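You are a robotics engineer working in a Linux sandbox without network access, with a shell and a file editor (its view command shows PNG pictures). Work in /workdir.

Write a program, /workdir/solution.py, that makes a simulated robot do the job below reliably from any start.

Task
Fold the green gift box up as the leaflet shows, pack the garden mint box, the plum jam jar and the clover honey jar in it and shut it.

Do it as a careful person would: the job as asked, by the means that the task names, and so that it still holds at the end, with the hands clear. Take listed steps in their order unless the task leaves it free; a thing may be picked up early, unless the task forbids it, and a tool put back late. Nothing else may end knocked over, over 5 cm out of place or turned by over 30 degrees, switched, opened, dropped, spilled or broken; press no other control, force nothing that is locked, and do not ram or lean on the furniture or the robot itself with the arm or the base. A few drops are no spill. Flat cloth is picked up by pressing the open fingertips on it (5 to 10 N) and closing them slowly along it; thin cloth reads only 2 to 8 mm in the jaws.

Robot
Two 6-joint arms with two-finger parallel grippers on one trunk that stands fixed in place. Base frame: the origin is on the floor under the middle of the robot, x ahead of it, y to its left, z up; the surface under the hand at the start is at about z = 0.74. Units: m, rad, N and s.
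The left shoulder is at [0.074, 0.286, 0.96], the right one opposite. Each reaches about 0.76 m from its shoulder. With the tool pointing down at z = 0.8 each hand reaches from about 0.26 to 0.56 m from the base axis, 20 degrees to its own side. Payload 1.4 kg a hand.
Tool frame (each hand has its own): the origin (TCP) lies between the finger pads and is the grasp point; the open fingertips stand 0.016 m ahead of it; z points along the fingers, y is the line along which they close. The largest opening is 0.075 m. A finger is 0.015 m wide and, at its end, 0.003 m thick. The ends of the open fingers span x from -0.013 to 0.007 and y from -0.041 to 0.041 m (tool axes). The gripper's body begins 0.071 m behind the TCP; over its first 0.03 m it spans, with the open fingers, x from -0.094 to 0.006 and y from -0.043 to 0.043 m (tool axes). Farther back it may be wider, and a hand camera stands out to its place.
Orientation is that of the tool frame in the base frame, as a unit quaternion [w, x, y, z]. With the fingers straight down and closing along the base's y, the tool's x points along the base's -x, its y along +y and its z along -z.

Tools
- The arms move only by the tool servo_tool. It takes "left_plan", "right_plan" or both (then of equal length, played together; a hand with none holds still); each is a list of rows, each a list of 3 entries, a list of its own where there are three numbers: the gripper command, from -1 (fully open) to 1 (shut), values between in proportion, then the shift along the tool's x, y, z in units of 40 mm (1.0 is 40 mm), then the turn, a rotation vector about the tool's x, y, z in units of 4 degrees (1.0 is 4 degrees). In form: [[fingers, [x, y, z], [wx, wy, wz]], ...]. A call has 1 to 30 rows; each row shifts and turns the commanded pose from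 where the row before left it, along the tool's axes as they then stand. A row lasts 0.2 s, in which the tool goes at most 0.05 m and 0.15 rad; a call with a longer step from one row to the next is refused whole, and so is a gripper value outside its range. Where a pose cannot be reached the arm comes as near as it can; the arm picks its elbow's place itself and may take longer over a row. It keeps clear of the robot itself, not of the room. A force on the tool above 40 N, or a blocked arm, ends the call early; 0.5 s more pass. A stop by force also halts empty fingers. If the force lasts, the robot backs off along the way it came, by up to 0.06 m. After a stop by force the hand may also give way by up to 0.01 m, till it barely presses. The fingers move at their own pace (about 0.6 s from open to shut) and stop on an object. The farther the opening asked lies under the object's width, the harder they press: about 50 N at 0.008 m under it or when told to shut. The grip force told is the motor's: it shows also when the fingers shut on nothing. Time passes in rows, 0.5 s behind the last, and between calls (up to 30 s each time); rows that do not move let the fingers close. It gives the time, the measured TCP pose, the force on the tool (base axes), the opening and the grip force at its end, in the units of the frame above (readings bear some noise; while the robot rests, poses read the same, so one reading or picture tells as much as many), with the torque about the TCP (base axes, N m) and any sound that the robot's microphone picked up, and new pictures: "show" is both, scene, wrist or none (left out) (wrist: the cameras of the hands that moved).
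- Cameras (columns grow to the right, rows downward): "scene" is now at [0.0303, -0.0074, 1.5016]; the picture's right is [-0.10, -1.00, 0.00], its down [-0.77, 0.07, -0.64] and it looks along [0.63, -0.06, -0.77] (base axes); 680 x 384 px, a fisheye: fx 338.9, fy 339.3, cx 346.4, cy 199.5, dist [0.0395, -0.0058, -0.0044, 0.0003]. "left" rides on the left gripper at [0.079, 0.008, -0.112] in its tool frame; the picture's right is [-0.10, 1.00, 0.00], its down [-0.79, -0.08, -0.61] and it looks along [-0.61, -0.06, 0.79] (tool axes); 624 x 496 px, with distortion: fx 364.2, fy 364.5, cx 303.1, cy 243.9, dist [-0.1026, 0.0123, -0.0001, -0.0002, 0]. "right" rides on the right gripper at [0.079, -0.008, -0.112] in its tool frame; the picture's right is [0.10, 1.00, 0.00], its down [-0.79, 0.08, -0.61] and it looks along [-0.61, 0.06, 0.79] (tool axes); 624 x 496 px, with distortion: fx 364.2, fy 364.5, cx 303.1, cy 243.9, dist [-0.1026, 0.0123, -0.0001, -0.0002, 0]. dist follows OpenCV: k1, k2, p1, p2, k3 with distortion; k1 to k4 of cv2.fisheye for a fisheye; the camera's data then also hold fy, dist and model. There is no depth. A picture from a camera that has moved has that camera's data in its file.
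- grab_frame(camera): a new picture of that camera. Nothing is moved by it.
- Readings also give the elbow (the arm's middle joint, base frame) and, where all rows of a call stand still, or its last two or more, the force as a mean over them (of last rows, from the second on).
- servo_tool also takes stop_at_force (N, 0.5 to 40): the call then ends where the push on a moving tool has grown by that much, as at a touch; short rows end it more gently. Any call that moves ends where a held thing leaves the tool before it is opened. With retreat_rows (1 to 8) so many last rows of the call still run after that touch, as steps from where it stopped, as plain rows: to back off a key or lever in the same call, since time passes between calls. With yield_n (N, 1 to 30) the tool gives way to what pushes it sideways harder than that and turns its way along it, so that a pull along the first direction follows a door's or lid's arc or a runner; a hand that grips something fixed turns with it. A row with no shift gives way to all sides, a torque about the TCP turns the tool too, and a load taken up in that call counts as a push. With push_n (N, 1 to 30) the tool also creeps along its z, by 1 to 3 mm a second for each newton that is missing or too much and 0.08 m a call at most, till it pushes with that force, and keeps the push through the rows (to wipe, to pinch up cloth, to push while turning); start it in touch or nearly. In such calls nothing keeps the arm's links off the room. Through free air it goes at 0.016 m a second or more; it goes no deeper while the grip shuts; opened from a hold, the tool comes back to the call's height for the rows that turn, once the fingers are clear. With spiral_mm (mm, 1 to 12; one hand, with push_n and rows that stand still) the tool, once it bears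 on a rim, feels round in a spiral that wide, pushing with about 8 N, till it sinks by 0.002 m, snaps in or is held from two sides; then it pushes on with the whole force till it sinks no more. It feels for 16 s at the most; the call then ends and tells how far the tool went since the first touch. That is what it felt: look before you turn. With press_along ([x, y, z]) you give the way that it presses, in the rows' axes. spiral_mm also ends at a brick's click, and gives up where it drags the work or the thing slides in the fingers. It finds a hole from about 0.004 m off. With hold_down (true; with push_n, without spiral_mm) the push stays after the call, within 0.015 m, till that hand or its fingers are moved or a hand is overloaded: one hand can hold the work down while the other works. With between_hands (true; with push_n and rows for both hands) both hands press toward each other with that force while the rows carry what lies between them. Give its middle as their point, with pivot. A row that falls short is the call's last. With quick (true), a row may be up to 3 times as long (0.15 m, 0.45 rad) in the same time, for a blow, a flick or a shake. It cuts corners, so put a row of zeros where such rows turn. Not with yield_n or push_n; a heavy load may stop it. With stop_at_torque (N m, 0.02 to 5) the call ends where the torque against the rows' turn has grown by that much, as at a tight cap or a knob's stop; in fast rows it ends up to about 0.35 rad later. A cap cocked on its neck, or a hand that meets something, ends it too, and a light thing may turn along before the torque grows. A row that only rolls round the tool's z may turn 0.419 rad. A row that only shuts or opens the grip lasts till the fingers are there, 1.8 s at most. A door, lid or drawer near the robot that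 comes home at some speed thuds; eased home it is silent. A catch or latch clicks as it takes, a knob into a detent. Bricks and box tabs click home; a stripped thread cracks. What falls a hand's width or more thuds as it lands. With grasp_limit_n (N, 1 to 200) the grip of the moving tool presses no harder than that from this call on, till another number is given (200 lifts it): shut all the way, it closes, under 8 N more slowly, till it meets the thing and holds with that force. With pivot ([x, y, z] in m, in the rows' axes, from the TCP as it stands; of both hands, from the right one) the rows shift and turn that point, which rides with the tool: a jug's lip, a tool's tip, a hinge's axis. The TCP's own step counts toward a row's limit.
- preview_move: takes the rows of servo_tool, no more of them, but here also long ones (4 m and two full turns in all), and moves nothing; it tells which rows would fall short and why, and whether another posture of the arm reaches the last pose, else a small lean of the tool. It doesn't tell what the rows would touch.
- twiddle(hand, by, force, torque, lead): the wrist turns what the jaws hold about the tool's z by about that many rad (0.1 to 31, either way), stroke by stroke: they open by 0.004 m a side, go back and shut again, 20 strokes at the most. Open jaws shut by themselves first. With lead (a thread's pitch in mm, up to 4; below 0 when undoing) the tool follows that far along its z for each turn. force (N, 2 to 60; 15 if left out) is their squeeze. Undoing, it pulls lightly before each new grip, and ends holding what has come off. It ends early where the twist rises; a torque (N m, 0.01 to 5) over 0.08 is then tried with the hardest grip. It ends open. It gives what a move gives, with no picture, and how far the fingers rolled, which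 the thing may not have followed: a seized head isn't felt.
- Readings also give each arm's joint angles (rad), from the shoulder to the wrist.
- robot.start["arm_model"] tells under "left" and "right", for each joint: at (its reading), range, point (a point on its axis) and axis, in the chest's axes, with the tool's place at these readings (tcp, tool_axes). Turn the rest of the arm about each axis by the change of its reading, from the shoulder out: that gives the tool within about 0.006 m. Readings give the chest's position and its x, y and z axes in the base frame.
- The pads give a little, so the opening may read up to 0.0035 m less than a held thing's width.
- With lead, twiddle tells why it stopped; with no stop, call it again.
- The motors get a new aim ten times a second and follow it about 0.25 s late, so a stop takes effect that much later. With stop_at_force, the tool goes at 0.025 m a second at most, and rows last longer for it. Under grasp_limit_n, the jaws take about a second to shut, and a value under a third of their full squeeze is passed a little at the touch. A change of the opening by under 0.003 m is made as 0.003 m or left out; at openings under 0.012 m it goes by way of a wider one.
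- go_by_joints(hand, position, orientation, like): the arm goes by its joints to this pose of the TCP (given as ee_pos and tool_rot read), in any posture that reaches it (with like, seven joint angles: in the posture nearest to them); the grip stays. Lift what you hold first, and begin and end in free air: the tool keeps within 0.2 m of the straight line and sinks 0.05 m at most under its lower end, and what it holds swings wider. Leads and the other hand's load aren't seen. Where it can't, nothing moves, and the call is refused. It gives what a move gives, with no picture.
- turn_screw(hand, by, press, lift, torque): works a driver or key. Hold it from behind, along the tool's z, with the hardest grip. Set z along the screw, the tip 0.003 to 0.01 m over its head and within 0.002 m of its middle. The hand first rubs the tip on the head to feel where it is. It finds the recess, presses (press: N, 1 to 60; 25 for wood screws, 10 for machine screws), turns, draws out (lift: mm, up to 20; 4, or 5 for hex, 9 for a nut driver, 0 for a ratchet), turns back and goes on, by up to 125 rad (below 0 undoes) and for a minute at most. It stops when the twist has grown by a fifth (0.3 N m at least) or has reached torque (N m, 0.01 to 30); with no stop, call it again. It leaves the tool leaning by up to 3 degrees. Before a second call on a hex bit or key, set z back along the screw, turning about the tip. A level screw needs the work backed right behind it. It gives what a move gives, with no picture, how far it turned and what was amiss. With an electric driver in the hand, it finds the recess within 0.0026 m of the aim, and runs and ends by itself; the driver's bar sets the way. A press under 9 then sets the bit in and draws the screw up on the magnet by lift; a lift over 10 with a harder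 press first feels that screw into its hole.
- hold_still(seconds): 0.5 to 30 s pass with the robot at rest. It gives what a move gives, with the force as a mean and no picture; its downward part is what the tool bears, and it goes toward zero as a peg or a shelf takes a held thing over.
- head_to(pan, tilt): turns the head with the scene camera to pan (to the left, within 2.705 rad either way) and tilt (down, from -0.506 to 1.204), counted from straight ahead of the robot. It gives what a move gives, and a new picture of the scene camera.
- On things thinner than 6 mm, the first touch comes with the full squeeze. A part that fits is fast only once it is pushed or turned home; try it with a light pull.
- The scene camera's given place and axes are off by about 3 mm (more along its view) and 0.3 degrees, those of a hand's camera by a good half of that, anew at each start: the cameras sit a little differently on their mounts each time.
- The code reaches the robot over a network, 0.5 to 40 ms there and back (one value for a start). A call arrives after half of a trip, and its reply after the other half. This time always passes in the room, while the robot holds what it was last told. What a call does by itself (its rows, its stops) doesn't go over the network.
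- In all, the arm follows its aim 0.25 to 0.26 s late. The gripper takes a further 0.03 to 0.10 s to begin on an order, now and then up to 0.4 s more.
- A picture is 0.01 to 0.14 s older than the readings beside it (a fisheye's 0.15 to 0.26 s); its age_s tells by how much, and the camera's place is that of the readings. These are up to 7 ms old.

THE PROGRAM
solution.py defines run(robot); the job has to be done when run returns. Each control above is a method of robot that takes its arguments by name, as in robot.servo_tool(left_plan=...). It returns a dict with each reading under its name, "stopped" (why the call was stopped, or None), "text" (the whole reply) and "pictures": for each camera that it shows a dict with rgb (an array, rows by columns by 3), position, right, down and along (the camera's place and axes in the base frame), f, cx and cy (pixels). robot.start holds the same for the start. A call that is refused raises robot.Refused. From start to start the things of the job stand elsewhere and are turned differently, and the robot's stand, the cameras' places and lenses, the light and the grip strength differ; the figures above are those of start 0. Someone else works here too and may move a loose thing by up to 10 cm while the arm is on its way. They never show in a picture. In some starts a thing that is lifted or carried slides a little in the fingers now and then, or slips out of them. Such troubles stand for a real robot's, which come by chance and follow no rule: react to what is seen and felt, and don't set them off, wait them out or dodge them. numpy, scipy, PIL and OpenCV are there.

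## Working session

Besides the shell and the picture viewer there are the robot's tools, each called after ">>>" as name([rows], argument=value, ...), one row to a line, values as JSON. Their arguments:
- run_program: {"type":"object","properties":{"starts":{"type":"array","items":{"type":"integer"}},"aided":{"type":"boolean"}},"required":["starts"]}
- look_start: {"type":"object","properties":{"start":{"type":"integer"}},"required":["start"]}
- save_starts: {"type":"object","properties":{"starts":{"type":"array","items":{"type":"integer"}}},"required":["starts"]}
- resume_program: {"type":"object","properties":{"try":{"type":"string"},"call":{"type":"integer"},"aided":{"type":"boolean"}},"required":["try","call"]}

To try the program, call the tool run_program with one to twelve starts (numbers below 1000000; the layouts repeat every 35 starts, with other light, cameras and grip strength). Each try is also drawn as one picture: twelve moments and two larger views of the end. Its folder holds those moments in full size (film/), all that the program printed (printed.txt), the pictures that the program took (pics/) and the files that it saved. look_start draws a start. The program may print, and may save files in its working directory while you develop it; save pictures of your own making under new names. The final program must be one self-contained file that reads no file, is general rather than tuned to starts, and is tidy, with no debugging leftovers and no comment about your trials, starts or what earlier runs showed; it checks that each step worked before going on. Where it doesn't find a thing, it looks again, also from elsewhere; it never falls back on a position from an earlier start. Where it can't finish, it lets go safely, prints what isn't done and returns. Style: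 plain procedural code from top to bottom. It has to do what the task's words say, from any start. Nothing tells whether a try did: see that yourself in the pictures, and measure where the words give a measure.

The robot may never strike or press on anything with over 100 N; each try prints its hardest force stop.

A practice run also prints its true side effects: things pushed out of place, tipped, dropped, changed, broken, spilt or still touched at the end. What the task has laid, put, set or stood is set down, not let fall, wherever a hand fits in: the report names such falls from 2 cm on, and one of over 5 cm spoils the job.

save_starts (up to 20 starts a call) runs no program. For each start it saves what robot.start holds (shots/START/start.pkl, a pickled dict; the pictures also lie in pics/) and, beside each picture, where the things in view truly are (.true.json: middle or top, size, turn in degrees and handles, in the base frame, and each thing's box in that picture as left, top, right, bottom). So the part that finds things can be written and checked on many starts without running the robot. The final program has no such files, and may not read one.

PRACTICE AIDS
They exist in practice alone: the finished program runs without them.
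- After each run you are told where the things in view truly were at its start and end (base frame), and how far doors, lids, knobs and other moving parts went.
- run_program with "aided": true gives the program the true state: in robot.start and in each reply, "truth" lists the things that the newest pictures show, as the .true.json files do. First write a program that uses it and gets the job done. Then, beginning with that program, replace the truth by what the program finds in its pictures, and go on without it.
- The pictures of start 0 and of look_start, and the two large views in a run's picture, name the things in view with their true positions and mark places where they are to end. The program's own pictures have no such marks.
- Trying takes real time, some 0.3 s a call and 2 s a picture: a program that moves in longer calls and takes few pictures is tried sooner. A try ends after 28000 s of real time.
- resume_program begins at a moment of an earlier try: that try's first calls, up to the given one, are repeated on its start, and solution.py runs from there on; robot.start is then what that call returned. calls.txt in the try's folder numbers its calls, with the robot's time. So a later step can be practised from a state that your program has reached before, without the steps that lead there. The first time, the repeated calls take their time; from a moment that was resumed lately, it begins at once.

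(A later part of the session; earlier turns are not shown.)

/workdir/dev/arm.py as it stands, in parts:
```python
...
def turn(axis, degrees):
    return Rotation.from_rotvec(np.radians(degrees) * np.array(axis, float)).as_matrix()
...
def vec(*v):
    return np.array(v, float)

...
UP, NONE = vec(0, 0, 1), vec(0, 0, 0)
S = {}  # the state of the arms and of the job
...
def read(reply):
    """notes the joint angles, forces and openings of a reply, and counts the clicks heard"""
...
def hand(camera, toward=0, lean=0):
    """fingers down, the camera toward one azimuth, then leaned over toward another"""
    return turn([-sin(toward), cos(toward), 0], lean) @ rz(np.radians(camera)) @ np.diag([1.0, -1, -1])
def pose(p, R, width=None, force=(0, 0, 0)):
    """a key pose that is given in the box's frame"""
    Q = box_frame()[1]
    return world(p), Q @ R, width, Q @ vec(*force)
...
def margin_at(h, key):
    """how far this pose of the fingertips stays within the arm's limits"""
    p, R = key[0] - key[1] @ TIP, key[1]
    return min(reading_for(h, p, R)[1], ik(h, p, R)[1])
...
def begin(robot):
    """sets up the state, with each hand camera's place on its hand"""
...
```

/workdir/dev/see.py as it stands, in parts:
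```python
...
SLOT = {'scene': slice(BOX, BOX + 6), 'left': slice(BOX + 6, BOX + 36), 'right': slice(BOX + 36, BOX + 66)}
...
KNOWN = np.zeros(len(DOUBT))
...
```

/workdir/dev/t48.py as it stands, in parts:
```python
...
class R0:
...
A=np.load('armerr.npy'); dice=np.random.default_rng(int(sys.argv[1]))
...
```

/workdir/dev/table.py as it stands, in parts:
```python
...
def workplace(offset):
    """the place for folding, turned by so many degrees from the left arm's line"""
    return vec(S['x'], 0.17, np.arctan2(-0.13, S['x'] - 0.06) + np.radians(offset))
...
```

View /workdir/dev/t.jpg

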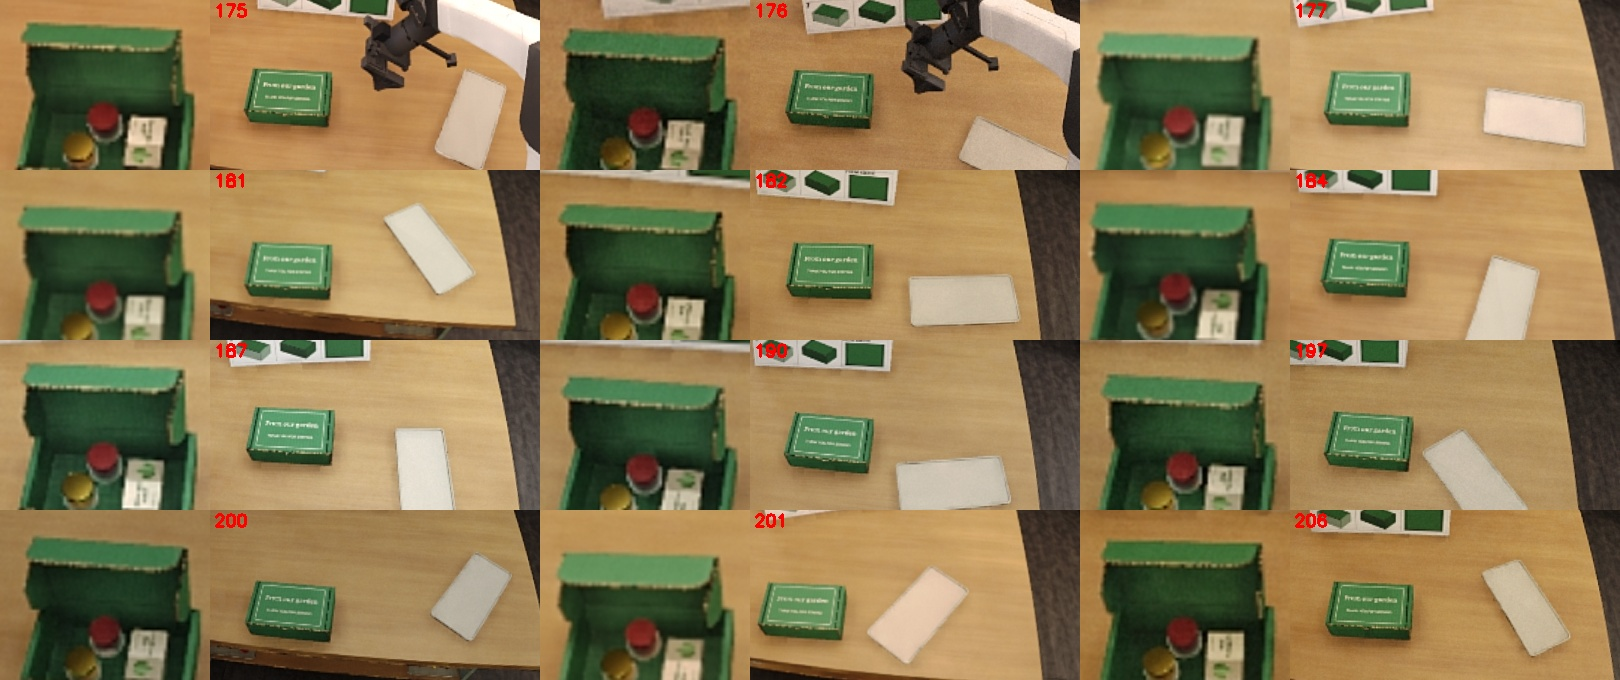

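```bash
cd /workdir/dev; python3 - <<'E'
import glob,re
o=[]
for r in sorted(glob.glob('/workdir/runs/104_*')+glob.glob('/workdir/runs/11[125]_*')):
    fs=sorted(glob.glob(r+'/pics/*.png'),key=lambda f:int(f.split('/')[-1].split('_')[0])); s=''.join(f.split('_')[-1][0] for f in fs)
    m=re.match(r's+((?:sl)+)((?:sr)+)',s[s.rfind('rrrrrr')+6:]); n=int(r.split('start')[1])
    if m: o.append('%d%s:%d/%d'%(n,'F' if n%35 in(6,11,25,28,29,30) else '',len(m[1])//2,len(m[2])//2-1))
print(' '.join(o))
import sys; sys.argv=['',0,0]
exec(open('t48.py').read())
def key(R, at, degrees):
    o=vec(0,-1,0); T = turn([-o[1], o[0], 0], -degrees)
    return pose(vec(*at, 3) - o * 5 + T @ (o * 74.6 / 2 + UP * 7 * max(0, -R[2, 0])), T @ R)
for x in (0.355,0.375,0.397):
  for ax,lean in ((60,38),(60,44),(60,50),(75,38),(75,44)):
    t=[]
    for s in range(60):
        begin(R0(st)); KNOWN[SLOT['right']]=A.mean(0)+dice.normal(size=30)*A.std(0); S['x']=x; KNOWN[:3]=workplace(-71)-[0,0.02,0]+dice.uniform(-1,1,3)*[0.01,0.02,0.09]
        t.append(next((a for a in (50,47,44,41,38,34) if margin_at('right',key(hand(0,0,lean),(ax,-59),a))>0.12*(a>38)),30))
    print(x,ax,lean,np.percentile(t,[2,10,50]))
E
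```

```text
107:14/2 108:14/2 109:14/2 110:14/2 111F:14/2 113:14/2 114:14/2 130F:14/2 132:14/2 137:14/2 115:14/3 116F:14/2 117:14/5 118:14/2 119:14/2 122:15/2 127:14/2 131:14/2 134F:14/2 138:14/2 139:14/2 145:14/2 151F:15/2 155:16/2 156:14/2 158:14/3 159:14/2 160:14/2 161:14/2 163:14/2 164:14/2 168F:14/2 169F:14/2 170F:14/2 175:14/3 176:14/2 177:14/2 181F:14/2 182:14/3 184:14/2 187:14/2 190:15/2 197:14/2 200F:14/5 201:14/2 206:14/2
fails 0 of 0
0.355 60 38 [50. 50. 50.]
0.355 60 44 [50. 50. 50.]
0.355 60 50 [50. 50. 50.]
0.355 75 38 [50. 50. 50.]
0.355 75 44 [50. 50. 50.]
0.375 60 38 [50. 50. 50.]
0.375 60 44 [50. 50. 50.]
0.375 60 50 [50. 50. 50.]
0.375 75 38 [50. 50. 50.]
0.375 75 44 [50. 50. 50.]
0.397 60 38 [47. 50. 50.]
0.397 60 44 [50. 50. 50.]
0.397 60 50 [50. 50. 50.]
0.397 75 38 [47. 50. 50.]
0.397 75 44 [50. 50. 50.]
```

```bash
cd /workdir && cmp solution.py dev/old/final_d.py && echo same && wc -l solution.py && python3 -m py_compile solution.py && grep -nE "open\(|pickle|imwrite|\.save\(|truth|TODO|debug" solution.py; ls runs | tail -15
```

```text
same
2203 solution.py
112_start170
113_start155
114_start155
115_start175
115_start176
115_start177
115_start181
115_start182
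115_start184
115_start187
115_start190
115_start197
115_start200
115_start201
115_start206
```

```bash
cd /workdir && ls runs | sed 's/.*start//' | sort -n | uniq | tr '\n' ' '; echo; python3 -c "
s=[190,175,176,182,206,177,184,187,197,200,201,181]
print(sorted(x%35 for x in s))
print([l for l in range(35) if l not in {x%35 for x in s}])"
```

```text
0 1 4 5 7 11 15 17 20 22 24 26 28 29 30 35 36 37 38 39 41 42 43 44 45 46 47 48 49 50 51 53 54 55 56 57 58 59 60 61 62 63 64 65 66 67 68 69 98 107 108 109 110 111 113 114 115 116 117 118 119 122 127 130 131 132 134 137 138 139 145 151 155 156 158 159 160 161 163 164 168 169 170 175 176 177 181 182 184 187 190 197 200 201 206 
[0, 1, 2, 6, 7, 9, 12, 15, 22, 25, 26, 31]
[3, 4, 5, 8, 10, 11, 13, 14, 16, 17, 18, 19, 20, 21, 23, 24, 27, 28, 29, 30, 32, 33, 34]
```

>>> run_program(starts=[213,214,215,218,220,221,223,224,226,227,228,239])

```text
start 213: the program ran to its end; ended at 1243 s after 972 calls; force stops 0; side effects: none; picture: runs/116_start213/film.png
truly, at the start (base frame, m): green gift box middle [0.369, 0.101, 0.741], turned -59.0 degrees; garden mint box middle [0.377, -0.301, 0.758], turned 63.0 degrees; green gift box inside top [0.373, 0.103, 0.743], turned -59.0 degrees; plum jam jar middle [0.524, -0.377, 0.764], turned 63.0 degrees; clover honey jar middle [0.451, -0.339, 0.764], turned 63.0 degrees; green gift box front wall middle [0.292, 0.055, 0.741], turned to 0.0 degrees (shut 90.0, open 0.0); green gift box right front ear middle [0.354, -0.049, 0.741], turned to -0.0 degrees (shut 90.0, open 0.0); green gift box left front ear middle [0.231, 0.16, 0.741], turned to -0.0 degrees (shut 90.0, open 0.0); green gift box right outer wall middle [0.436, -0.011, 0.741], turned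 to -0.0 degrees (shut 90.0, open 0.0); green gift box left outer wall middle [0.303, 0.213, 0.741], turned to -0.0 degrees (shut 90.0, open 0.0); green gift box right wall top middle [0.453, -0.041, 0.741], turned to 0.0 degrees (shut 90.0, open 0.0); green gift box left wall top middle [0.286, 0.243, 0.741], turned to 0.0 degrees (shut 90.0, open 0.0); green gift box back wall middle [0.448, 0.147, 0.741], turned to -0.0 degrees (shut 90.0, open 0.0); green gift box right inner wall middle [0.471, -0.07, 0.741], turned to 0.0 degrees (shut 90.0, open 0.0); green gift box left inner wall middle [0.268, 0.273, 0.741], turned to 0.0 degrees (shut 90.0, open 0.0); green gift box right back ear middle [0.508, 0.042, 0.741], turned to 0.0 degrees (shut 90.0, open 0.0)
truly, at the end (base frame, m): green gift box middle [0.423, 0.175, 0.741], turned -87.0 degrees; garden mint box middle [0.431, 0.136, 0.756], turned 4.0 degrees; clover honey jar middle [0.413, 0.217, 0.762], turned 71.0 degrees; green gift box left wall top middle [0.418, 0.27, 0.805], turned to 87.9 degrees (shut 90.0, open 0.0); preserves tray middle [0.449, -0.338, 0.745], turned 63.0 degrees; green gift box left outer wall middle [0.418, 0.274, 0.773], turned to 89.6 degrees (shut 90.0, open 0.0); green gift box left inner wall middle [0.418, 0.267, 0.774], turned to 91.5 degrees (shut 90.0, open 0.0); green gift box left lid wing middle [0.419, 0.259, 0.779], turned to 98.8 degrees (shut 90.0, open 0.0); green gift box lid middle [0.423, 0.175, 0.802], turned to 91.3 degrees (shut 90.0, open 0.0); green gift box front wall middle [0.363, 0.172, 0.773], turned to 89.4 degrees (shut 90.0, open 0.0); green gift box tuck flap middle [0.366, 0.172, 0.772], turned to 88.3 degrees (shut 90.0, open 0.0); green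 gift box right wall top middle [0.427, 0.08, 0.805], turned to 86.2 degrees (shut 90.0, open 0.0); green gift box right inner wall middle [0.427, 0.084, 0.774], turned to 93.1 degrees (shut 90.0, open 0.0); green gift box right outer wall middle [0.427, 0.077, 0.773], turned to 89.6 degrees (shut 90.0, open 0.0)
truly, parts that move: green gift box front wall turns from 90 (shut) to 0 (open) degrees: 0 at the start, 0 to 151.2 on the way, 89.4 at the end; green gift box right front ear turns from 90 (shut) to 0 (open) degrees: -0 at the start, -45.1 to 155.8 on the way, 89.5 at the end; green gift box left front ear turns from 90 (shut) to 0 (open) degrees: -0 at the start, -45.1 to 154.3 on the way, 89.5 at the end; green gift box right outer wall turns from 90 (shut) to 0 (open) degrees: -0 at the start, -0 to 90.4 on the way, 89.6 at the end; green gift box left outer wall turns from 90 (shut) to 0 (open) degrees: -0 at the start, -0 to 90.5 on the way, 89.6 at the end; green gift box right wall top turns from 90 (shut) to 0 (open) degrees: 0 at the start, -0.6 to 90.7 on the way, 86.2 at the end; green gift box left wall top turns from 90 (shut) to 0 (open) degrees: 0 at the start, -1.5 to 90.1 on the way, 87.9 at the end; green gift box back wall turns from 90 (shut) to 0 (open) degrees: -0 at the start, -0.1 to 91.2 on the way, 91 at the end
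The box is folded, packed and shut.

start 214: the program ran to its end; ended at 1256 s after 987 calls; force stops 0; side effects: none; picture: runs/116_start214/film.png
truly, at the start (base frame, m): green gift box middle [0.315, 0.091, 0.741], turned -86.0 degrees; garden mint box middle [0.422, -0.241, 0.758], turned -49.0 degrees; green gift box inside top [0.319, 0.091, 0.743], turned -86.0 degrees; plum jam jar middle [0.297, -0.35, 0.764], turned -49.0 degrees; clover honey jar middle [0.359, -0.295, 0.764], turned -49.0 degrees; preserves tray middle [0.361, -0.294, 0.745], turned -49.0 degrees; green gift box right front ear middle [0.234, -0.037, 0.741], turned to -0.0 degrees (shut 90.0, open 0.0); green gift box right outer wall middle [0.324, -0.039, 0.741], turned to -0.0 degrees (shut 90.0, open 0.0); green gift box right inner wall middle [0.329, -0.108, 0.741], turned to 0.0 degrees (shut 90.0, open 0.0); green gift box right wall top middle [0.327, -0.074, 0.741], turned to 0.0 degrees (shut 90.0, open 0.0); green gift box front wall middle [0.225, 0.084, 0.741], turned to 0.0 degrees (shut 90.0, open 0.0); green gift box right back ear middle [0.412, -0.024, 0.741], turned to 0.0 degrees (shut 90.0, open 0.0); green gift box back wall middle [0.405, 0.097, 0.741], turned to -0.0 degrees (shut 90.0, open 0.0); green gift box left front ear middle [0.217, 0.205, 0.741], turned to -0.0 degrees (shut 90.0, open 0.0); green gift box left outer wall middle [0.306, 0.22, 0.741], turned to -0.0 degrees (shut 90.0, open 0.0); green gift box right lid wing middle [0.502, -0.007, 0.741], turned to 0.0 degrees (shut 90.0, open 0.0)
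truly, at the end (base frame, m): green gift box middle [0.418, 0.175, 0.741], turned -87.0 degrees; garden mint box middle [0.422, 0.135, 0.756], turned 3.0 degrees; clover honey jar middle [0.404, 0.212, 0.762], turned -12.0 degrees; green gift box left wall top middle [0.414, 0.27, 0.805], turned to 87.6 degrees (shut 90.0, open 0.0); preserves tray middle [0.36, -0.311, 0.745], turned -48.0 degrees; green gift box left outer wall middle [0.414, 0.273, 0.773], turned to 89.6 degrees (shut 90.0, open 0.0); green gift box left lid wing middle [0.415, 0.262, 0.779], turned to 89.1 degrees (shut 90.0, open 0.0); green gift box lid middle [0.418, 0.175, 0.802], turned to 91.1 degrees (shut 90.0, open 0.0); green gift box front wall middle [0.359, 0.172, 0.773], turned to 89.2 degrees (shut 90.0, open 0.0); green gift box right wall top middle [0.422, 0.079, 0.805], turned to 86.7 degrees (shut 90.0, open 0.0); green gift box right inner wall middle [0.422, 0.083, 0.774], turned to 92.6 degrees (shut 90.0, open 0.0); green gift box right front ear middle [0.389, 0.078, 0.772], turned to 89.5 degrees (shut 90.0, open 0.0); green gift box right outer wall middle [0.423, 0.076, 0.773], turned to 89.6 degrees (shut 90.0, open 0.0)
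truly, parts that move: green gift box right front ear turns from 90 (shut) to 0 (open) degrees: -0 at the start, -57.7 to 156.3 on the way, 89.5 at the end; green gift box right outer wall turns from 90 (shut) to 0 (open) degrees: -0 at the start, -0.1 to 90.4 on the way, 89.6 at the end; green gift box right inner wall turns from 90 (shut) to 0 (open) degrees: 0 at the start, 0 to 138.7 on the way, 92.6 at the end; green gift box right wall top turns from 90 (shut) to 0 (open) degrees: 0 at the start, -1.3 to 89.3 on the way, 86.7 at the end; green gift box front wall turns from 90 (shut) to 0 (open) degrees: 0 at the start, 0 to 154.8 on the way, 89.2 at the end; green gift box right back ear turns from 90 (shut) to 0 (open) degrees: 0 at the start, 0 to 149.3 on the way, 89.5 at the end; green gift box back wall turns from 90 (shut) to 0 (open) degrees: -0 at the start, -0.2 to 91.3 on the way, 91.2 at the end; green gift box left front ear turns from 90 (shut) to 0 (open) degrees: -0 at the start, -57.7 to 154.5 on the way, 89.5 at the end
The box is folded, packed and shut.

start 215: the program ran to its end; ended at 1315 s after 1134 calls; force stops 0; side effects: none; picture: runs/116_start215/film.png
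truly, at the start (base frame, m): green gift box middle [0.359, 0.138, 0.741], turned -82.0 degrees; garden mint box middle [0.359, -0.195, 0.758], turned 62.0 degrees; green gift box inside top [0.363, 0.138, 0.743], turned -82.0 degrees; plum jam jar middle [0.505, -0.274, 0.764], turned 62.0 degrees; clover honey jar middle [0.432, -0.234, 0.764], turned 62.0 degrees; green gift box front wall middle [0.27, 0.125, 0.741], turned to 0.0 degrees (shut 90.0, open 0.0); green gift box right front ear middle [0.288, 0.005, 0.741], turned to -0.0 degrees (shut 90.0, open 0.0); green gift box right outer wall middle [0.378, 0.009, 0.741], turned to -0.0 degrees (shut 90.0, open 0.0); preserves tray middle [0.43, -0.233, 0.745], turned 62.0 degrees; green gift box right wall top middle [0.383, -0.026, 0.741], turned to 0.0 degrees (shut 90.0, open 0.0); green gift box back wall middle [0.449, 0.151, 0.741], turned to -0.0 degrees (shut 90.0, open 0.0); green gift box right back ear middle [0.465, 0.03, 0.741], turned to 0.0 degrees (shut 90.0, open 0.0); green gift box right inner wall middle [0.388, -0.06, 0.741], turned to 0.0 degrees (shut 90.0, open 0.0); green gift box left front ear middle [0.253, 0.245, 0.741], turned to -0.0 degrees (shut 90.0, open 0.0); green gift box left outer wall middle [0.34, 0.266, 0.741], turned to -0.0 degrees (shut 90.0, open 0.0); green gift box left back ear middle [0.43, 0.27, 0.741], turned to 0.0 degrees (shut 90.0, open 0.0)
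truly, at the end (base frame, m): green gift box middle [0.43, 0.179, 0.741], turned -91.0 degrees; garden mint box middle [0.434, 0.139, 0.756], turned -1.0 degrees; clover honey jar middle [0.418, 0.218, 0.762], turned 54.0 degrees; green gift box left wall top middle [0.433, 0.274, 0.805], turned to 87.4 degrees (shut 90.0, open 0.0); green gift box left outer wall middle [0.433, 0.277, 0.773], turned to 89.6 degrees (shut 90.0, open 0.0); green gift box left inner wall middle [0.433, 0.27, 0.774], turned to 92.0 degrees (shut 90.0, open 0.0); green gift box left lid wing middle [0.433, 0.263, 0.779], turned to 95.7 degrees (shut 90.0, open 0.0); preserves tray middle [0.431, -0.237, 0.745], turned 62.0 degrees; green gift box lid middle [0.431, 0.179, 0.802], turned to 91.1 degrees (shut 90.0, open 0.0); green gift box front wall middle [0.371, 0.18, 0.773], turned to 89.2 degrees (shut 90.0, open 0.0); green gift box tuck flap middle [0.374, 0.18, 0.772], turned to 88.5 degrees (shut 90.0, open 0.0); green gift box right wall top middle [0.428, 0.084, 0.805], turned to 86.5 degrees (shut 90.0, open 0.0); green gift box right front ear middle [0.395, 0.085, 0.772], turned to 89.5 degrees (shut 90.0, open 0.0); green gift box right inner wall middle [0.428, 0.087, 0.774], turned to 92.9 degrees (shut 90.0, open 0.0); green gift box right outer wall middle [0.428, 0.08, 0.773], turned to 89.6 degrees (shut 90.0, open 0.0)
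truly, parts that move: green gift box front wall turns from 90 (shut) to 0 (open) degrees: 0 at the start, 0 to 148.9 on the way, 89.2 at the end; green gift box right front ear turns from 90 (shut) to 0 (open) degrees: -0 at the start, -36.4 to 153 on the way, 89.5 at the end; green gift box right outer wall turns from 90 (shut) to 0 (open) degrees: -0 at the start, -0.1 to 90.4 on the way, 89.6 at the end; green gift box right wall top turns from 90 (shut) to 0 (open) degrees: 0 at the start, -1.2 to 90.3 on the way, 86.5 at the end; green gift box back wall turns from 90 (shut) to 0 (open) degrees: -0 at the start, -0.2 to 91.2 on the way, 91.2 at the end; green gift box right back ear turns from 90 (shut) to 0 (open) degrees: 0 at the start, 0 to 149.4 on the way, 89.5 at the end; green gift box right inner wall turns from 90 (shut) to 0 (open) degrees: 0 at the start, 0 to 139.8 on the way, 92.9 at the end; green gift box left front ear turns from 90 (shut) to 0 (open) degrees: -0 at the start, -36.4 to 154.7 on the way, 89.5 at the end
The box is folded, packed and shut.

start 218: the program ran to its end; ended at 1252 s after 1094 calls; force stops 0; side effects: none; picture: runs/116_start218/film.png
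truly, at the start (base frame, m): green gift box middle [0.39, 0.111, 0.741], turned -69.0 degrees; garden mint box middle [0.49, -0.223, 0.758], turned 80.0 degrees; green gift box inside top [0.394, 0.113, 0.743], turned -69.0 degrees; plum jam jar middle [0.653, -0.253, 0.764], turned 80.0 degrees; clover honey jar middle [0.571, -0.238, 0.764], turned 80.0 degrees; green gift box front wall middle [0.306, 0.078, 0.741], turned to 0.0 degrees (shut 90.0, open 0.0); green gift box left front ear middle [0.263, 0.192, 0.741], turned to -0.0 degrees (shut 90.0, open 0.0); green gift box left outer wall middle [0.343, 0.232, 0.741], turned to -0.0 degrees (shut 90.0, open 0.0); green gift box right front ear middle [0.351, -0.034, 0.741], turned to -0.0 degrees (shut 90.0, open 0.0); green gift box back wall middle [0.475, 0.145, 0.741], turned to -0.0 degrees (shut 90.0, open 0.0); green gift box right outer wall middle [0.438, -0.01, 0.741], turned to -0.0 degrees (shut 90.0, open 0.0); green gift box left wall top middle [0.33, 0.265, 0.741], turned to 0.0 degrees (shut 90.0, open 0.0); green gift box left back ear middle [0.429, 0.257, 0.741], turned to 0.0 degrees (shut 90.0, open 0.0); green gift box right wall top middle [0.45, -0.042, 0.741], turned to 0.0 degrees (shut 90.0, open 0.0); green gift box left inner wall middle [0.317, 0.297, 0.741], turned to 0.0 degrees (shut 90.0, open 0.0); green gift box right back ear middle [0.517, 0.031, 0.741], turned to 0.0 degrees (shut 90.0, open 0.0)
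truly, at the end (base frame, m): green gift box middle [0.41, 0.172, 0.741], turned -87.0 degrees; garden mint box middle [0.418, 0.133, 0.756], turned 4.0 degrees; clover honey jar middle [0.397, 0.211, 0.762], turned 79.0 degrees; green gift box left wall top middle [0.404, 0.267, 0.805], turned to 87.7 degrees (shut 90.0, open 0.0); green gift box left outer wall middle [0.404, 0.271, 0.773], turned to 89.6 degrees (shut 90.0, open 0.0); green gift box left inner wall middle [0.405, 0.263, 0.774], turned to 91.6 degrees (shut 90.0, open 0.0); green gift box left lid wing middle [0.405, 0.257, 0.779], turned to 94.5 degrees (shut 90.0, open 0.0); green gift box lid middle [0.41, 0.172, 0.802], turned to 91.2 degrees (shut 90.0, open 0.0); green gift box front wall middle [0.35, 0.169, 0.773], turned to 89.3 degrees (shut 90.0, open 0.0); green gift box tuck flap middle [0.353, 0.169, 0.772], turned to 88.4 degrees (shut 90.0, open 0.0); preserves tray middle [0.573, -0.234, 0.745], turned 80.0 degrees; green gift box right wall top middle [0.415, 0.077, 0.805], turned to 86.8 degrees (shut 90.0, open 0.0); green gift box right inner wall middle [0.415, 0.081, 0.774], turned to 92.5 degrees (shut 90.0, open 0.0); green gift box right outer wall middle [0.415, 0.074, 0.773], turned to 89.6 degrees (shut 90.0, open 0.0)
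truly, parts that move: green gift box front wall turns from 90 (shut) to 0 (open) degrees: 0 at the start, 0 to 158.3 on the way, 89.3 at the end; green gift box left front ear turns from 90 (shut) to 0 (open) degrees: -0 at the start, -69.3 to 155.1 on the way, 89.5 at the end; green gift box left outer wall turns from 90 (shut) to 0 (open) degrees: -0 at the start, -0 to 90.5 on the way, 89.6 at the end; green gift box right front ear turns from 90 (shut) to 0 (open) degrees: -0 at the start, -69.3 to 156.7 on the way, 89.5 at the end; green gift box back wall turns from 90 (shut) to 0 (open) degrees: -0 at the start, -0.1 to 91.2 on the way, 91.1 at the end; green gift box right outer wall turns from 90 (shut) to 0 (open) degrees: -0 at the start, -0.1 to 90.4 on the way, 89.6 at the end; green gift box left wall top turns from 90 (shut) to 0 (open) degrees: 0 at the start, -1 to 89.9 on the way, 87.7 at the end; green gift box left back ear turns from 90 (shut) to 0 (open) degrees: 0 at the start, 0 to 148.7 on the way, 89.5 at the end
The box is folded, packed and shut.

start 220: the program ran to its end; ended at 1340 s after 1145 calls; force stops 3, the hardest at 43 N; side effects: none; picture: runs/116_start220/film.png
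truly, at the start (base frame, m): green gift box middle [0.368, 0.242, 0.741], turned -123.0 degrees; garden mint box middle [0.388, -0.236, 0.758], turned 134.0 degrees; green gift box inside top [0.372, 0.239, 0.743], turned -123.0 degrees; plum jam jar middle [0.508, -0.121, 0.764], turned 134.0 degrees; clover honey jar middle [0.448, -0.178, 0.764], turned 134.0 degrees; green gift box back wall middle [0.445, 0.193, 0.741], turned to -0.0 degrees (shut 90.0, open 0.0); green gift box right back ear middle [0.378, 0.091, 0.741], turned to 0.0 degrees (shut 90.0, open 0.0); green gift box right outer wall middle [0.298, 0.132, 0.741], turned to -0.0 degrees (shut 90.0, open 0.0); green gift box front wall middle [0.292, 0.29, 0.741], turned to 0.0 degrees (shut 90.0, open 0.0); green gift box right wall top middle [0.28, 0.103, 0.741], turned to 0.0 degrees (shut 90.0, open 0.0); green gift box lid middle [0.52, 0.145, 0.741], turned to -0.0 degrees (shut 90.0, open 0.0); green gift box right front ear middle [0.228, 0.188, 0.741], turned to -0.0 degrees (shut 90.0, open 0.0); green gift box left back ear middle [0.509, 0.296, 0.741], turned to 0.0 degrees (shut 90.0, open 0.0); green gift box right lid wing middle [0.461, 0.052, 0.741], turned to 0.0 degrees (shut 90.0, open 0.0); green gift box left outer wall middle [0.438, 0.351, 0.741], turned to -0.0 degrees (shut 90.0, open 0.0); green gift box right inner wall middle [0.261, 0.074, 0.741], turned to 0.0 degrees (shut 90.0, open 0.0)
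truly, at the end (base frame, m): green gift box middle [0.418, 0.168, 0.741], turned -86.0 degrees; garden mint box middle [0.423, 0.125, 0.756], turned -177.0 degrees; clover honey jar middle [0.411, 0.205, 0.762], turned 124.0 degrees; green gift box left wall top middle [0.411, 0.263, 0.805], turned to 88.0 degrees (shut 90.0, open 0.0); green gift box left outer wall middle [0.411, 0.267, 0.773], turned to 89.6 degrees (shut 90.0, open 0.0); green gift box left lid wing middle [0.413, 0.252, 0.779], turned to 99.2 degrees (shut 90.0, open 0.0); green gift box lid middle [0.418, 0.168, 0.802], turned to 91.1 degrees (shut 90.0, open 0.0); green gift box front wall middle [0.359, 0.164, 0.773], turned to 89.2 degrees (shut 90.0, open 0.0); green gift box tuck flap middle [0.362, 0.165, 0.772], turned to 88.5 degrees (shut 90.0, open 0.0); preserves tray middle [0.445, -0.181, 0.745], turned 136.0 degrees; green gift box right wall top middle [0.424, 0.073, 0.805], turned to 86.9 degrees (shut 90.0, open 0.0); green gift box right inner wall middle [0.424, 0.077, 0.774], turned to 92.4 degrees (shut 90.0, open 0.0)
truly, parts that move: green gift box back wall turns from 90 (shut) to 0 (open) degrees: -0 at the start, -0.2 to 91.2 on the way, 91.2 at the end; green gift box right back ear turns from 90 (shut) to 0 (open) degrees: 0 at the start, 0 to 149 on the way, 89.5 at the end; green gift box right outer wall turns from 90 (shut) to 0 (open) degrees: -0 at the start, -0.1 to 90.7 on the way, 89.6 at the end; green gift box front wall turns from 90 (shut) to 0 (open) degrees: 0 at the start, -0.1 to 157 on the way, 89.2 at the end; green gift box right wall top turns from 90 (shut) to 0 (open) degrees: 0 at the start, -0.3 to 89.8 on the way, 86.9 at the end; green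 gift box lid turns from 90 (shut) to 0 (open) degrees: -0 at the start, -6.4 to 91.1 on the way, 91.1 at the end; green gift box right front ear turns from 90 (shut) to 0 (open) degrees: -0 at the start, -64.6 to 155.4 on the way, 89.5 at the end; green gift box left back ear turns from 90 (shut) to 0 (open) degrees: 0 at the start, 0 to 148 on the way, 89.5 at the end
Trying again, as a move was cut short
Trying again, as a move was cut short
Trying again, as a move was cut short
The box is folded, packed and shut.

start 221: the program ran to its end; ended at 1342 s after 1091 calls; force stops 0; side effects: none; picture: runs/116_start221/film.png
truly, at the start (base frame, m): green gift box middle [0.469, 0.144, 0.741], turned -67.0 degrees; garden mint box middle [0.528, -0.181, 0.758], turned 72.0 degrees; green gift box inside top [0.472, 0.146, 0.743], turned -67.0 degrees; plum jam jar middle [0.686, -0.233, 0.764], turned 72.0 degrees; clover honey jar middle [0.607, -0.207, 0.764], turned 72.0 degrees; green gift box front wall middle [0.385, 0.11, 0.741], turned to 0.0 degrees (shut 90.0, open 0.0); green gift box left front ear middle [0.34, 0.222, 0.741], turned to -0.0 degrees (shut 90.0, open 0.0); green gift box right front ear middle [0.433, -0.002, 0.741], turned to -0.0 degrees (shut 90.0, open 0.0); green gift box left outer wall middle [0.419, 0.264, 0.741], turned to -0.0 degrees (shut 90.0, open 0.0); green gift box right outer wall middle [0.519, 0.024, 0.741], turned to -0.0 degrees (shut 90.0, open 0.0); green gift box left wall top middle [0.405, 0.297, 0.741], turned to 0.0 degrees (shut 90.0, open 0.0); green gift box right wall top middle [0.532, -0.008, 0.741], turned to 0.0 degrees (shut 90.0, open 0.0); green gift box left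 inner wall middle [0.392, 0.328, 0.741], turned to 0.0 degrees (shut 90.0, open 0.0); green gift box back wall middle [0.552, 0.179, 0.741], turned to -0.0 degrees (shut 90.0, open 0.0); green gift box right inner wall middle [0.545, -0.039, 0.741], turned to 0.0 degrees (shut 90.0, open 0.0); green gift box left back ear middle [0.504, 0.291, 0.741], turned to 0.0 degrees (shut 90.0, open 0.0)
truly, at the end (base frame, m): green gift box middle [0.41, 0.171, 0.741], turned -85.0 degrees; garden mint box middle [0.416, 0.132, 0.756], turned 6.0 degrees; clover honey jar middle [0.397, 0.21, 0.762], turned 73.0 degrees; green gift box left wall top middle [0.401, 0.265, 0.805], turned to 87.5 degrees (shut 90.0, open 0.0); green gift box left outer wall middle [0.401, 0.269, 0.773], turned to 89.6 degrees (shut 90.0, open 0.0); green gift box left lid wing middle [0.403, 0.258, 0.779], turned to 89.1 degrees (shut 90.0, open 0.0); green gift box lid middle [0.41, 0.171, 0.802], turned to 91.2 degrees (shut 90.0, open 0.0); green gift box front wall middle [0.351, 0.165, 0.773], turned to 89.2 degrees (shut 90.0, open 0.0); green gift box tuck flap middle [0.354, 0.165, 0.772], turned to 88.4 degrees (shut 90.0, open 0.0); green gift box right wall top middle [0.419, 0.076, 0.805], turned to 87.3 degrees (shut 90.0, open 0.0); preserves tray middle [0.604, -0.21, 0.745], turned 72.0 degrees; green gift box right inner wall middle [0.418, 0.08, 0.774], turned to 92.0 degrees (shut 90.0, open 0.0)
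truly, parts that move: green gift box front wall turns from 90 (shut) to 0 (open) degrees: 0 at the start, 0 to 157.7 on the way, 89.2 at the end; green gift box left front ear turns from 90 (shut) to 0 (open) degrees: -0 at the start, -67 to 155 on the way, 89.5 at the end; green gift box right front ear turns from 90 (shut) to 0 (open) degrees: -0 at the start, -67 to 157.6 on the way, 89.5 at the end; green gift box left outer wall turns from 90 (shut) to 0 (open) degrees: -0 at the start, -0 to 90.5 on the way, 89.6 at the end; green gift box right outer wall turns from 90 (shut) to 0 (open) degrees: -0 at the start, -0 to 90.4 on the way, 89.6 at the end; green gift box left wall top turns from 90 (shut) to 0 (open) degrees: 0 at the start, -0.8 to 89.8 on the way, 87.5 at the end; green gift box right wall top turns from 90 (shut) to 0 (open) degrees: 0 at the start, -0.4 to 90.1 on the way, 87.3 at the end; green gift box left inner wall turns from 90 (shut) to 0 (open) degrees: 0 at the start, 0 to 139.2 on the way, 91.9 at the end
Trying again, as the left outer wall does not stay up
The box is folded, packed and shut.

start 223: the program ran to its end; ended at 1314 s after 1140 calls; force stops 0; side effects: none; picture: runs/116_start223/film.png
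truly, at the start (base frame, m): green gift box middle [0.395, 0.108, 0.741], turned -126.0 degrees; garden mint box middle [0.561, -0.23, 0.758], turned -21.0 degrees; green gift box inside top [0.398, 0.105, 0.743], turned -126.0 degrees; plum jam jar middle [0.502, -0.385, 0.764], turned -21.0 degrees; clover honey jar middle [0.532, -0.308, 0.764], turned -21.0 degrees; green gift box right front ear middle [0.252, 0.062, 0.741], turned to -0.0 degrees (shut 90.0, open 0.0); green gift box right outer wall middle [0.319, 0.002, 0.741], turned to -0.0 degrees (shut 90.0, open 0.0); green gift box right wall top middle [0.299, -0.026, 0.741], turned to 0.0 degrees (shut 90.0, open 0.0); green gift box front wall middle [0.322, 0.161, 0.741], turned to 0.0 degrees (shut 90.0, open 0.0); green gift box right inner wall middle [0.279, -0.054, 0.741], turned to 0.0 degrees (shut 90.0, open 0.0); green gift box right back ear middle [0.397, -0.043, 0.741], turned to 0.0 degrees (shut 90.0, open 0.0); green gift box back wall middle [0.469, 0.055, 0.741], turned to -0.0 degrees (shut 90.0, open 0.0); green gift box left front ear middle [0.394, 0.258, 0.741], turned to -0.0 degrees (shut 90.0, open 0.0); green gift box left outer wall middle [0.471, 0.213, 0.741], turned to -0.0 degrees (shut 90.0, open 0.0); green gift box right lid wing middle [0.477, -0.087, 0.741], turned to 0.0 degrees (shut 90.0, open 0.0); green gift box lid middle [0.541, 0.003, 0.741], turned to -0.0 degrees (shut 90.0, open 0.0)
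truly, at the end (base frame, m): green gift box middle [0.415, 0.172, 0.741], turned -88.0 degrees; garden mint box middle [0.417, 0.131, 0.756], turned 2.0 degrees; clover honey jar middle [0.4, 0.21, 0.762], turned -15.0 degrees; green gift box left wall top middle [0.412, 0.267, 0.805], turned to 86.2 degrees (shut 90.0, open 0.0); green gift box left outer wall middle [0.412, 0.271, 0.773], turned to 89.6 degrees (shut 90.0, open 0.0); green gift box left inner wall middle [0.412, 0.263, 0.774], turned to 93.1 degrees (shut 90.0, open 0.0); green gift box left lid wing middle [0.413, 0.259, 0.779], turned to 89.9 degrees (shut 90.0, open 0.0); preserves tray middle [0.532, -0.32, 0.745], turned -20.0 degrees; green gift box lid middle [0.416, 0.172, 0.802], turned to 91.1 degrees (shut 90.0, open 0.0); green gift box front wall middle [0.356, 0.17, 0.773], turned to 89.2 degrees (shut 90.0, open 0.0); green gift box right wall top middle [0.419, 0.077, 0.805], turned to 86.1 degrees (shut 90.0, open 0.0); green gift box right inner wall middle [0.419, 0.081, 0.774], turned to 93.2 degrees (shut 90.0, open 0.0); green gift box right front ear middle [0.386, 0.076, 0.772], turned to 89.5 degrees (shut 90.0, open 0.0); green gift box right outer wall middle [0.419, 0.074, 0.773], turned to 89.6 degrees (shut 90.0, open 0.0)
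truly, parts that move: green gift box right front ear turns from 90 (shut) to 0 (open) degrees: -0 at the start, -22.9 to 156.5 on the way, 89.5 at the end; green gift box right outer wall turns from 90 (shut) to 0 (open) degrees: -0 at the start, -0.1 to 90.4 on the way, 89.6 at the end; green gift box right wall top turns from 90 (shut) to 0 (open) degrees: 0 at the start, -0.7 to 89.2 on the way, 86.1 at the end; green gift box front wall turns from 90 (shut) to 0 (open) degrees: 0 at the start, 0 to 144.8 on the way, 89.2 at the end; green gift box right inner wall turns from 90 (shut) to 0 (open) degrees: 0 at the start, 0 to 139.9 on the way, 93.2 at the end; green gift box right back ear turns from 90 (shut) to 0 (open) degrees: 0 at the start, 0 to 150.1 on the way, 89.5 at the end; green gift box back wall turns from 90 (shut) to 0 (open) degrees: -0 at the start, -0.1 to 91.3 on the way, 91.2 at the end; green gift box left front ear turns from 90 (shut) to 0 (open) degrees: -0 at the start, -22.9 to 154.8 on the way, 89.5 at the end
The box is folded, packed and shut.

start 224: the program ran to its end; ended at 1237 s after 1011 calls; force stops 0; side effects: none; picture: runs/116_start224/film.png
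truly, at the start (base frame, m): green gift box middle [0.443, 0.171, 0.741], turned -108.0 degrees; garden mint box middle [0.589, -0.325, 0.758], turned 176.0 degrees; green gift box inside top [0.446, 0.17, 0.743], turned -108.0 degrees; plum jam jar middle [0.6, -0.16, 0.764], turned 176.0 degrees; clover honey jar middle [0.594, -0.243, 0.764], turned 176.0 degrees; green gift box right front ear middle [0.32, 0.084, 0.741], turned to -0.0 degrees (shut 90.0, open 0.0); green gift box front wall middle [0.357, 0.199, 0.741], turned to 0.0 degrees (shut 90.0, open 0.0); green gift box right outer wall middle [0.402, 0.048, 0.741], turned to -0.0 degrees (shut 90.0, open 0.0); green gift box right wall top middle [0.391, 0.015, 0.741], turned to 0.0 degrees (shut 90.0, open 0.0); green gift box right inner wall middle [0.381, -0.018, 0.741], turned to 0.0 degrees (shut 90.0, open 0.0); green gift box right back ear middle [0.49, 0.028, 0.741], turned to 0.0 degrees (shut 90.0, open 0.0); green gift box left front ear middle [0.395, 0.314, 0.741], turned to -0.0 degrees (shut 90.0, open 0.0); green gift box back wall middle [0.529, 0.143, 0.741], turned to -0.0 degrees (shut 90.0, open 0.0); green gift box left outer wall middle [0.483, 0.295, 0.741], turned to -0.0 degrees (shut 90.0, open 0.0); green gift box left wall top middle [0.494, 0.328, 0.741], turned to 0.0 degrees (shut 90.0, open 0.0); green gift box right lid wing middle [0.579, 0.01, 0.741], turned to 0.0 degrees (shut 90.0, open 0.0)
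truly, at the end (base frame, m): green gift box middle [0.414, 0.174, 0.741], turned -94.0 degrees; garden mint box middle [0.418, 0.132, 0.756], turned 176.0 degrees; clover honey jar middle [0.406, 0.211, 0.762], turned 167.0 degrees; green gift box left wall top middle [0.421, 0.269, 0.805], turned to 88.0 degrees (shut 90.0, open 0.0); green gift box left outer wall middle [0.421, 0.272, 0.773], turned to 89.6 degrees (shut 90.0, open 0.0); green gift box left inner wall middle [0.42, 0.265, 0.774], turned to 91.3 degrees (shut 90.0, open 0.0); green gift box left lid wing middle [0.42, 0.259, 0.779], turned to 94.8 degrees (shut 90.0, open 0.0); green gift box lid middle [0.414, 0.174, 0.802], turned to 91.1 degrees (shut 90.0, open 0.0); green gift box front wall middle [0.355, 0.178, 0.773], turned to 89.2 degrees (shut 90.0, open 0.0); preserves tray middle [0.594, -0.245, 0.745], turned 176.0 degrees; green gift box right wall top middle [0.407, 0.079, 0.805], turned to 86.9 degrees (shut 90.0, open 0.0); green gift box right front ear middle [0.374, 0.081, 0.772], turned to 89.5 degrees (shut 90.0, open 0.0); green gift box right inner wall middle [0.407, 0.083, 0.774], turned to 92.4 degrees (shut 90.0, open 0.0); green gift box right outer wall middle [0.407, 0.076, 0.773], turned to 89.6 degrees (shut 90.0, open 0.0)
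truly, parts that move: green gift box right front ear turns from 90 (shut) to 0 (open) degrees: -0 at the start, -24.3 to 155.8 on the way, 89.5 at the end; green gift box front wall turns from 90 (shut) to 0 (open) degrees: 0 at the start, 0 to 145.1 on the way, 89.2 at the end; green gift box right outer wall turns from 90 (shut) to 0 (open) degrees: -0 at the start, -0.1 to 90.4 on the way, 89.6 at the end; green gift box right wall top turns from 90 (shut) to 0 (open) degrees: 0 at the start, -0.8 to 89.5 on the way, 86.9 at the end; green gift box right inner wall turns from 90 (shut) to 0 (open) degrees: 0 at the start, 0 to 140.6 on the way, 92.4 at the end; green gift box right back ear turns from 90 (shut) to 0 (open) degrees: 0 at the start, 0 to 149.4 on the way, 89.5 at the end; green gift box left front ear turns from 90 (shut) to 0 (open) degrees: -0 at the start, -24.3 to 153.8 on the way, 89.5 at the end; green gift box back wall turns from 90 (shut) to 0 (open) degrees: -0 at the start, -0.1 to 91.2 on the way, 91.2 at the end
The box is folded, packed and shut.

start 226: the program ran to its end; ended at 1242 s after 1043 calls; force stops 0; side effects: none; picture: runs/116_start226/film.png
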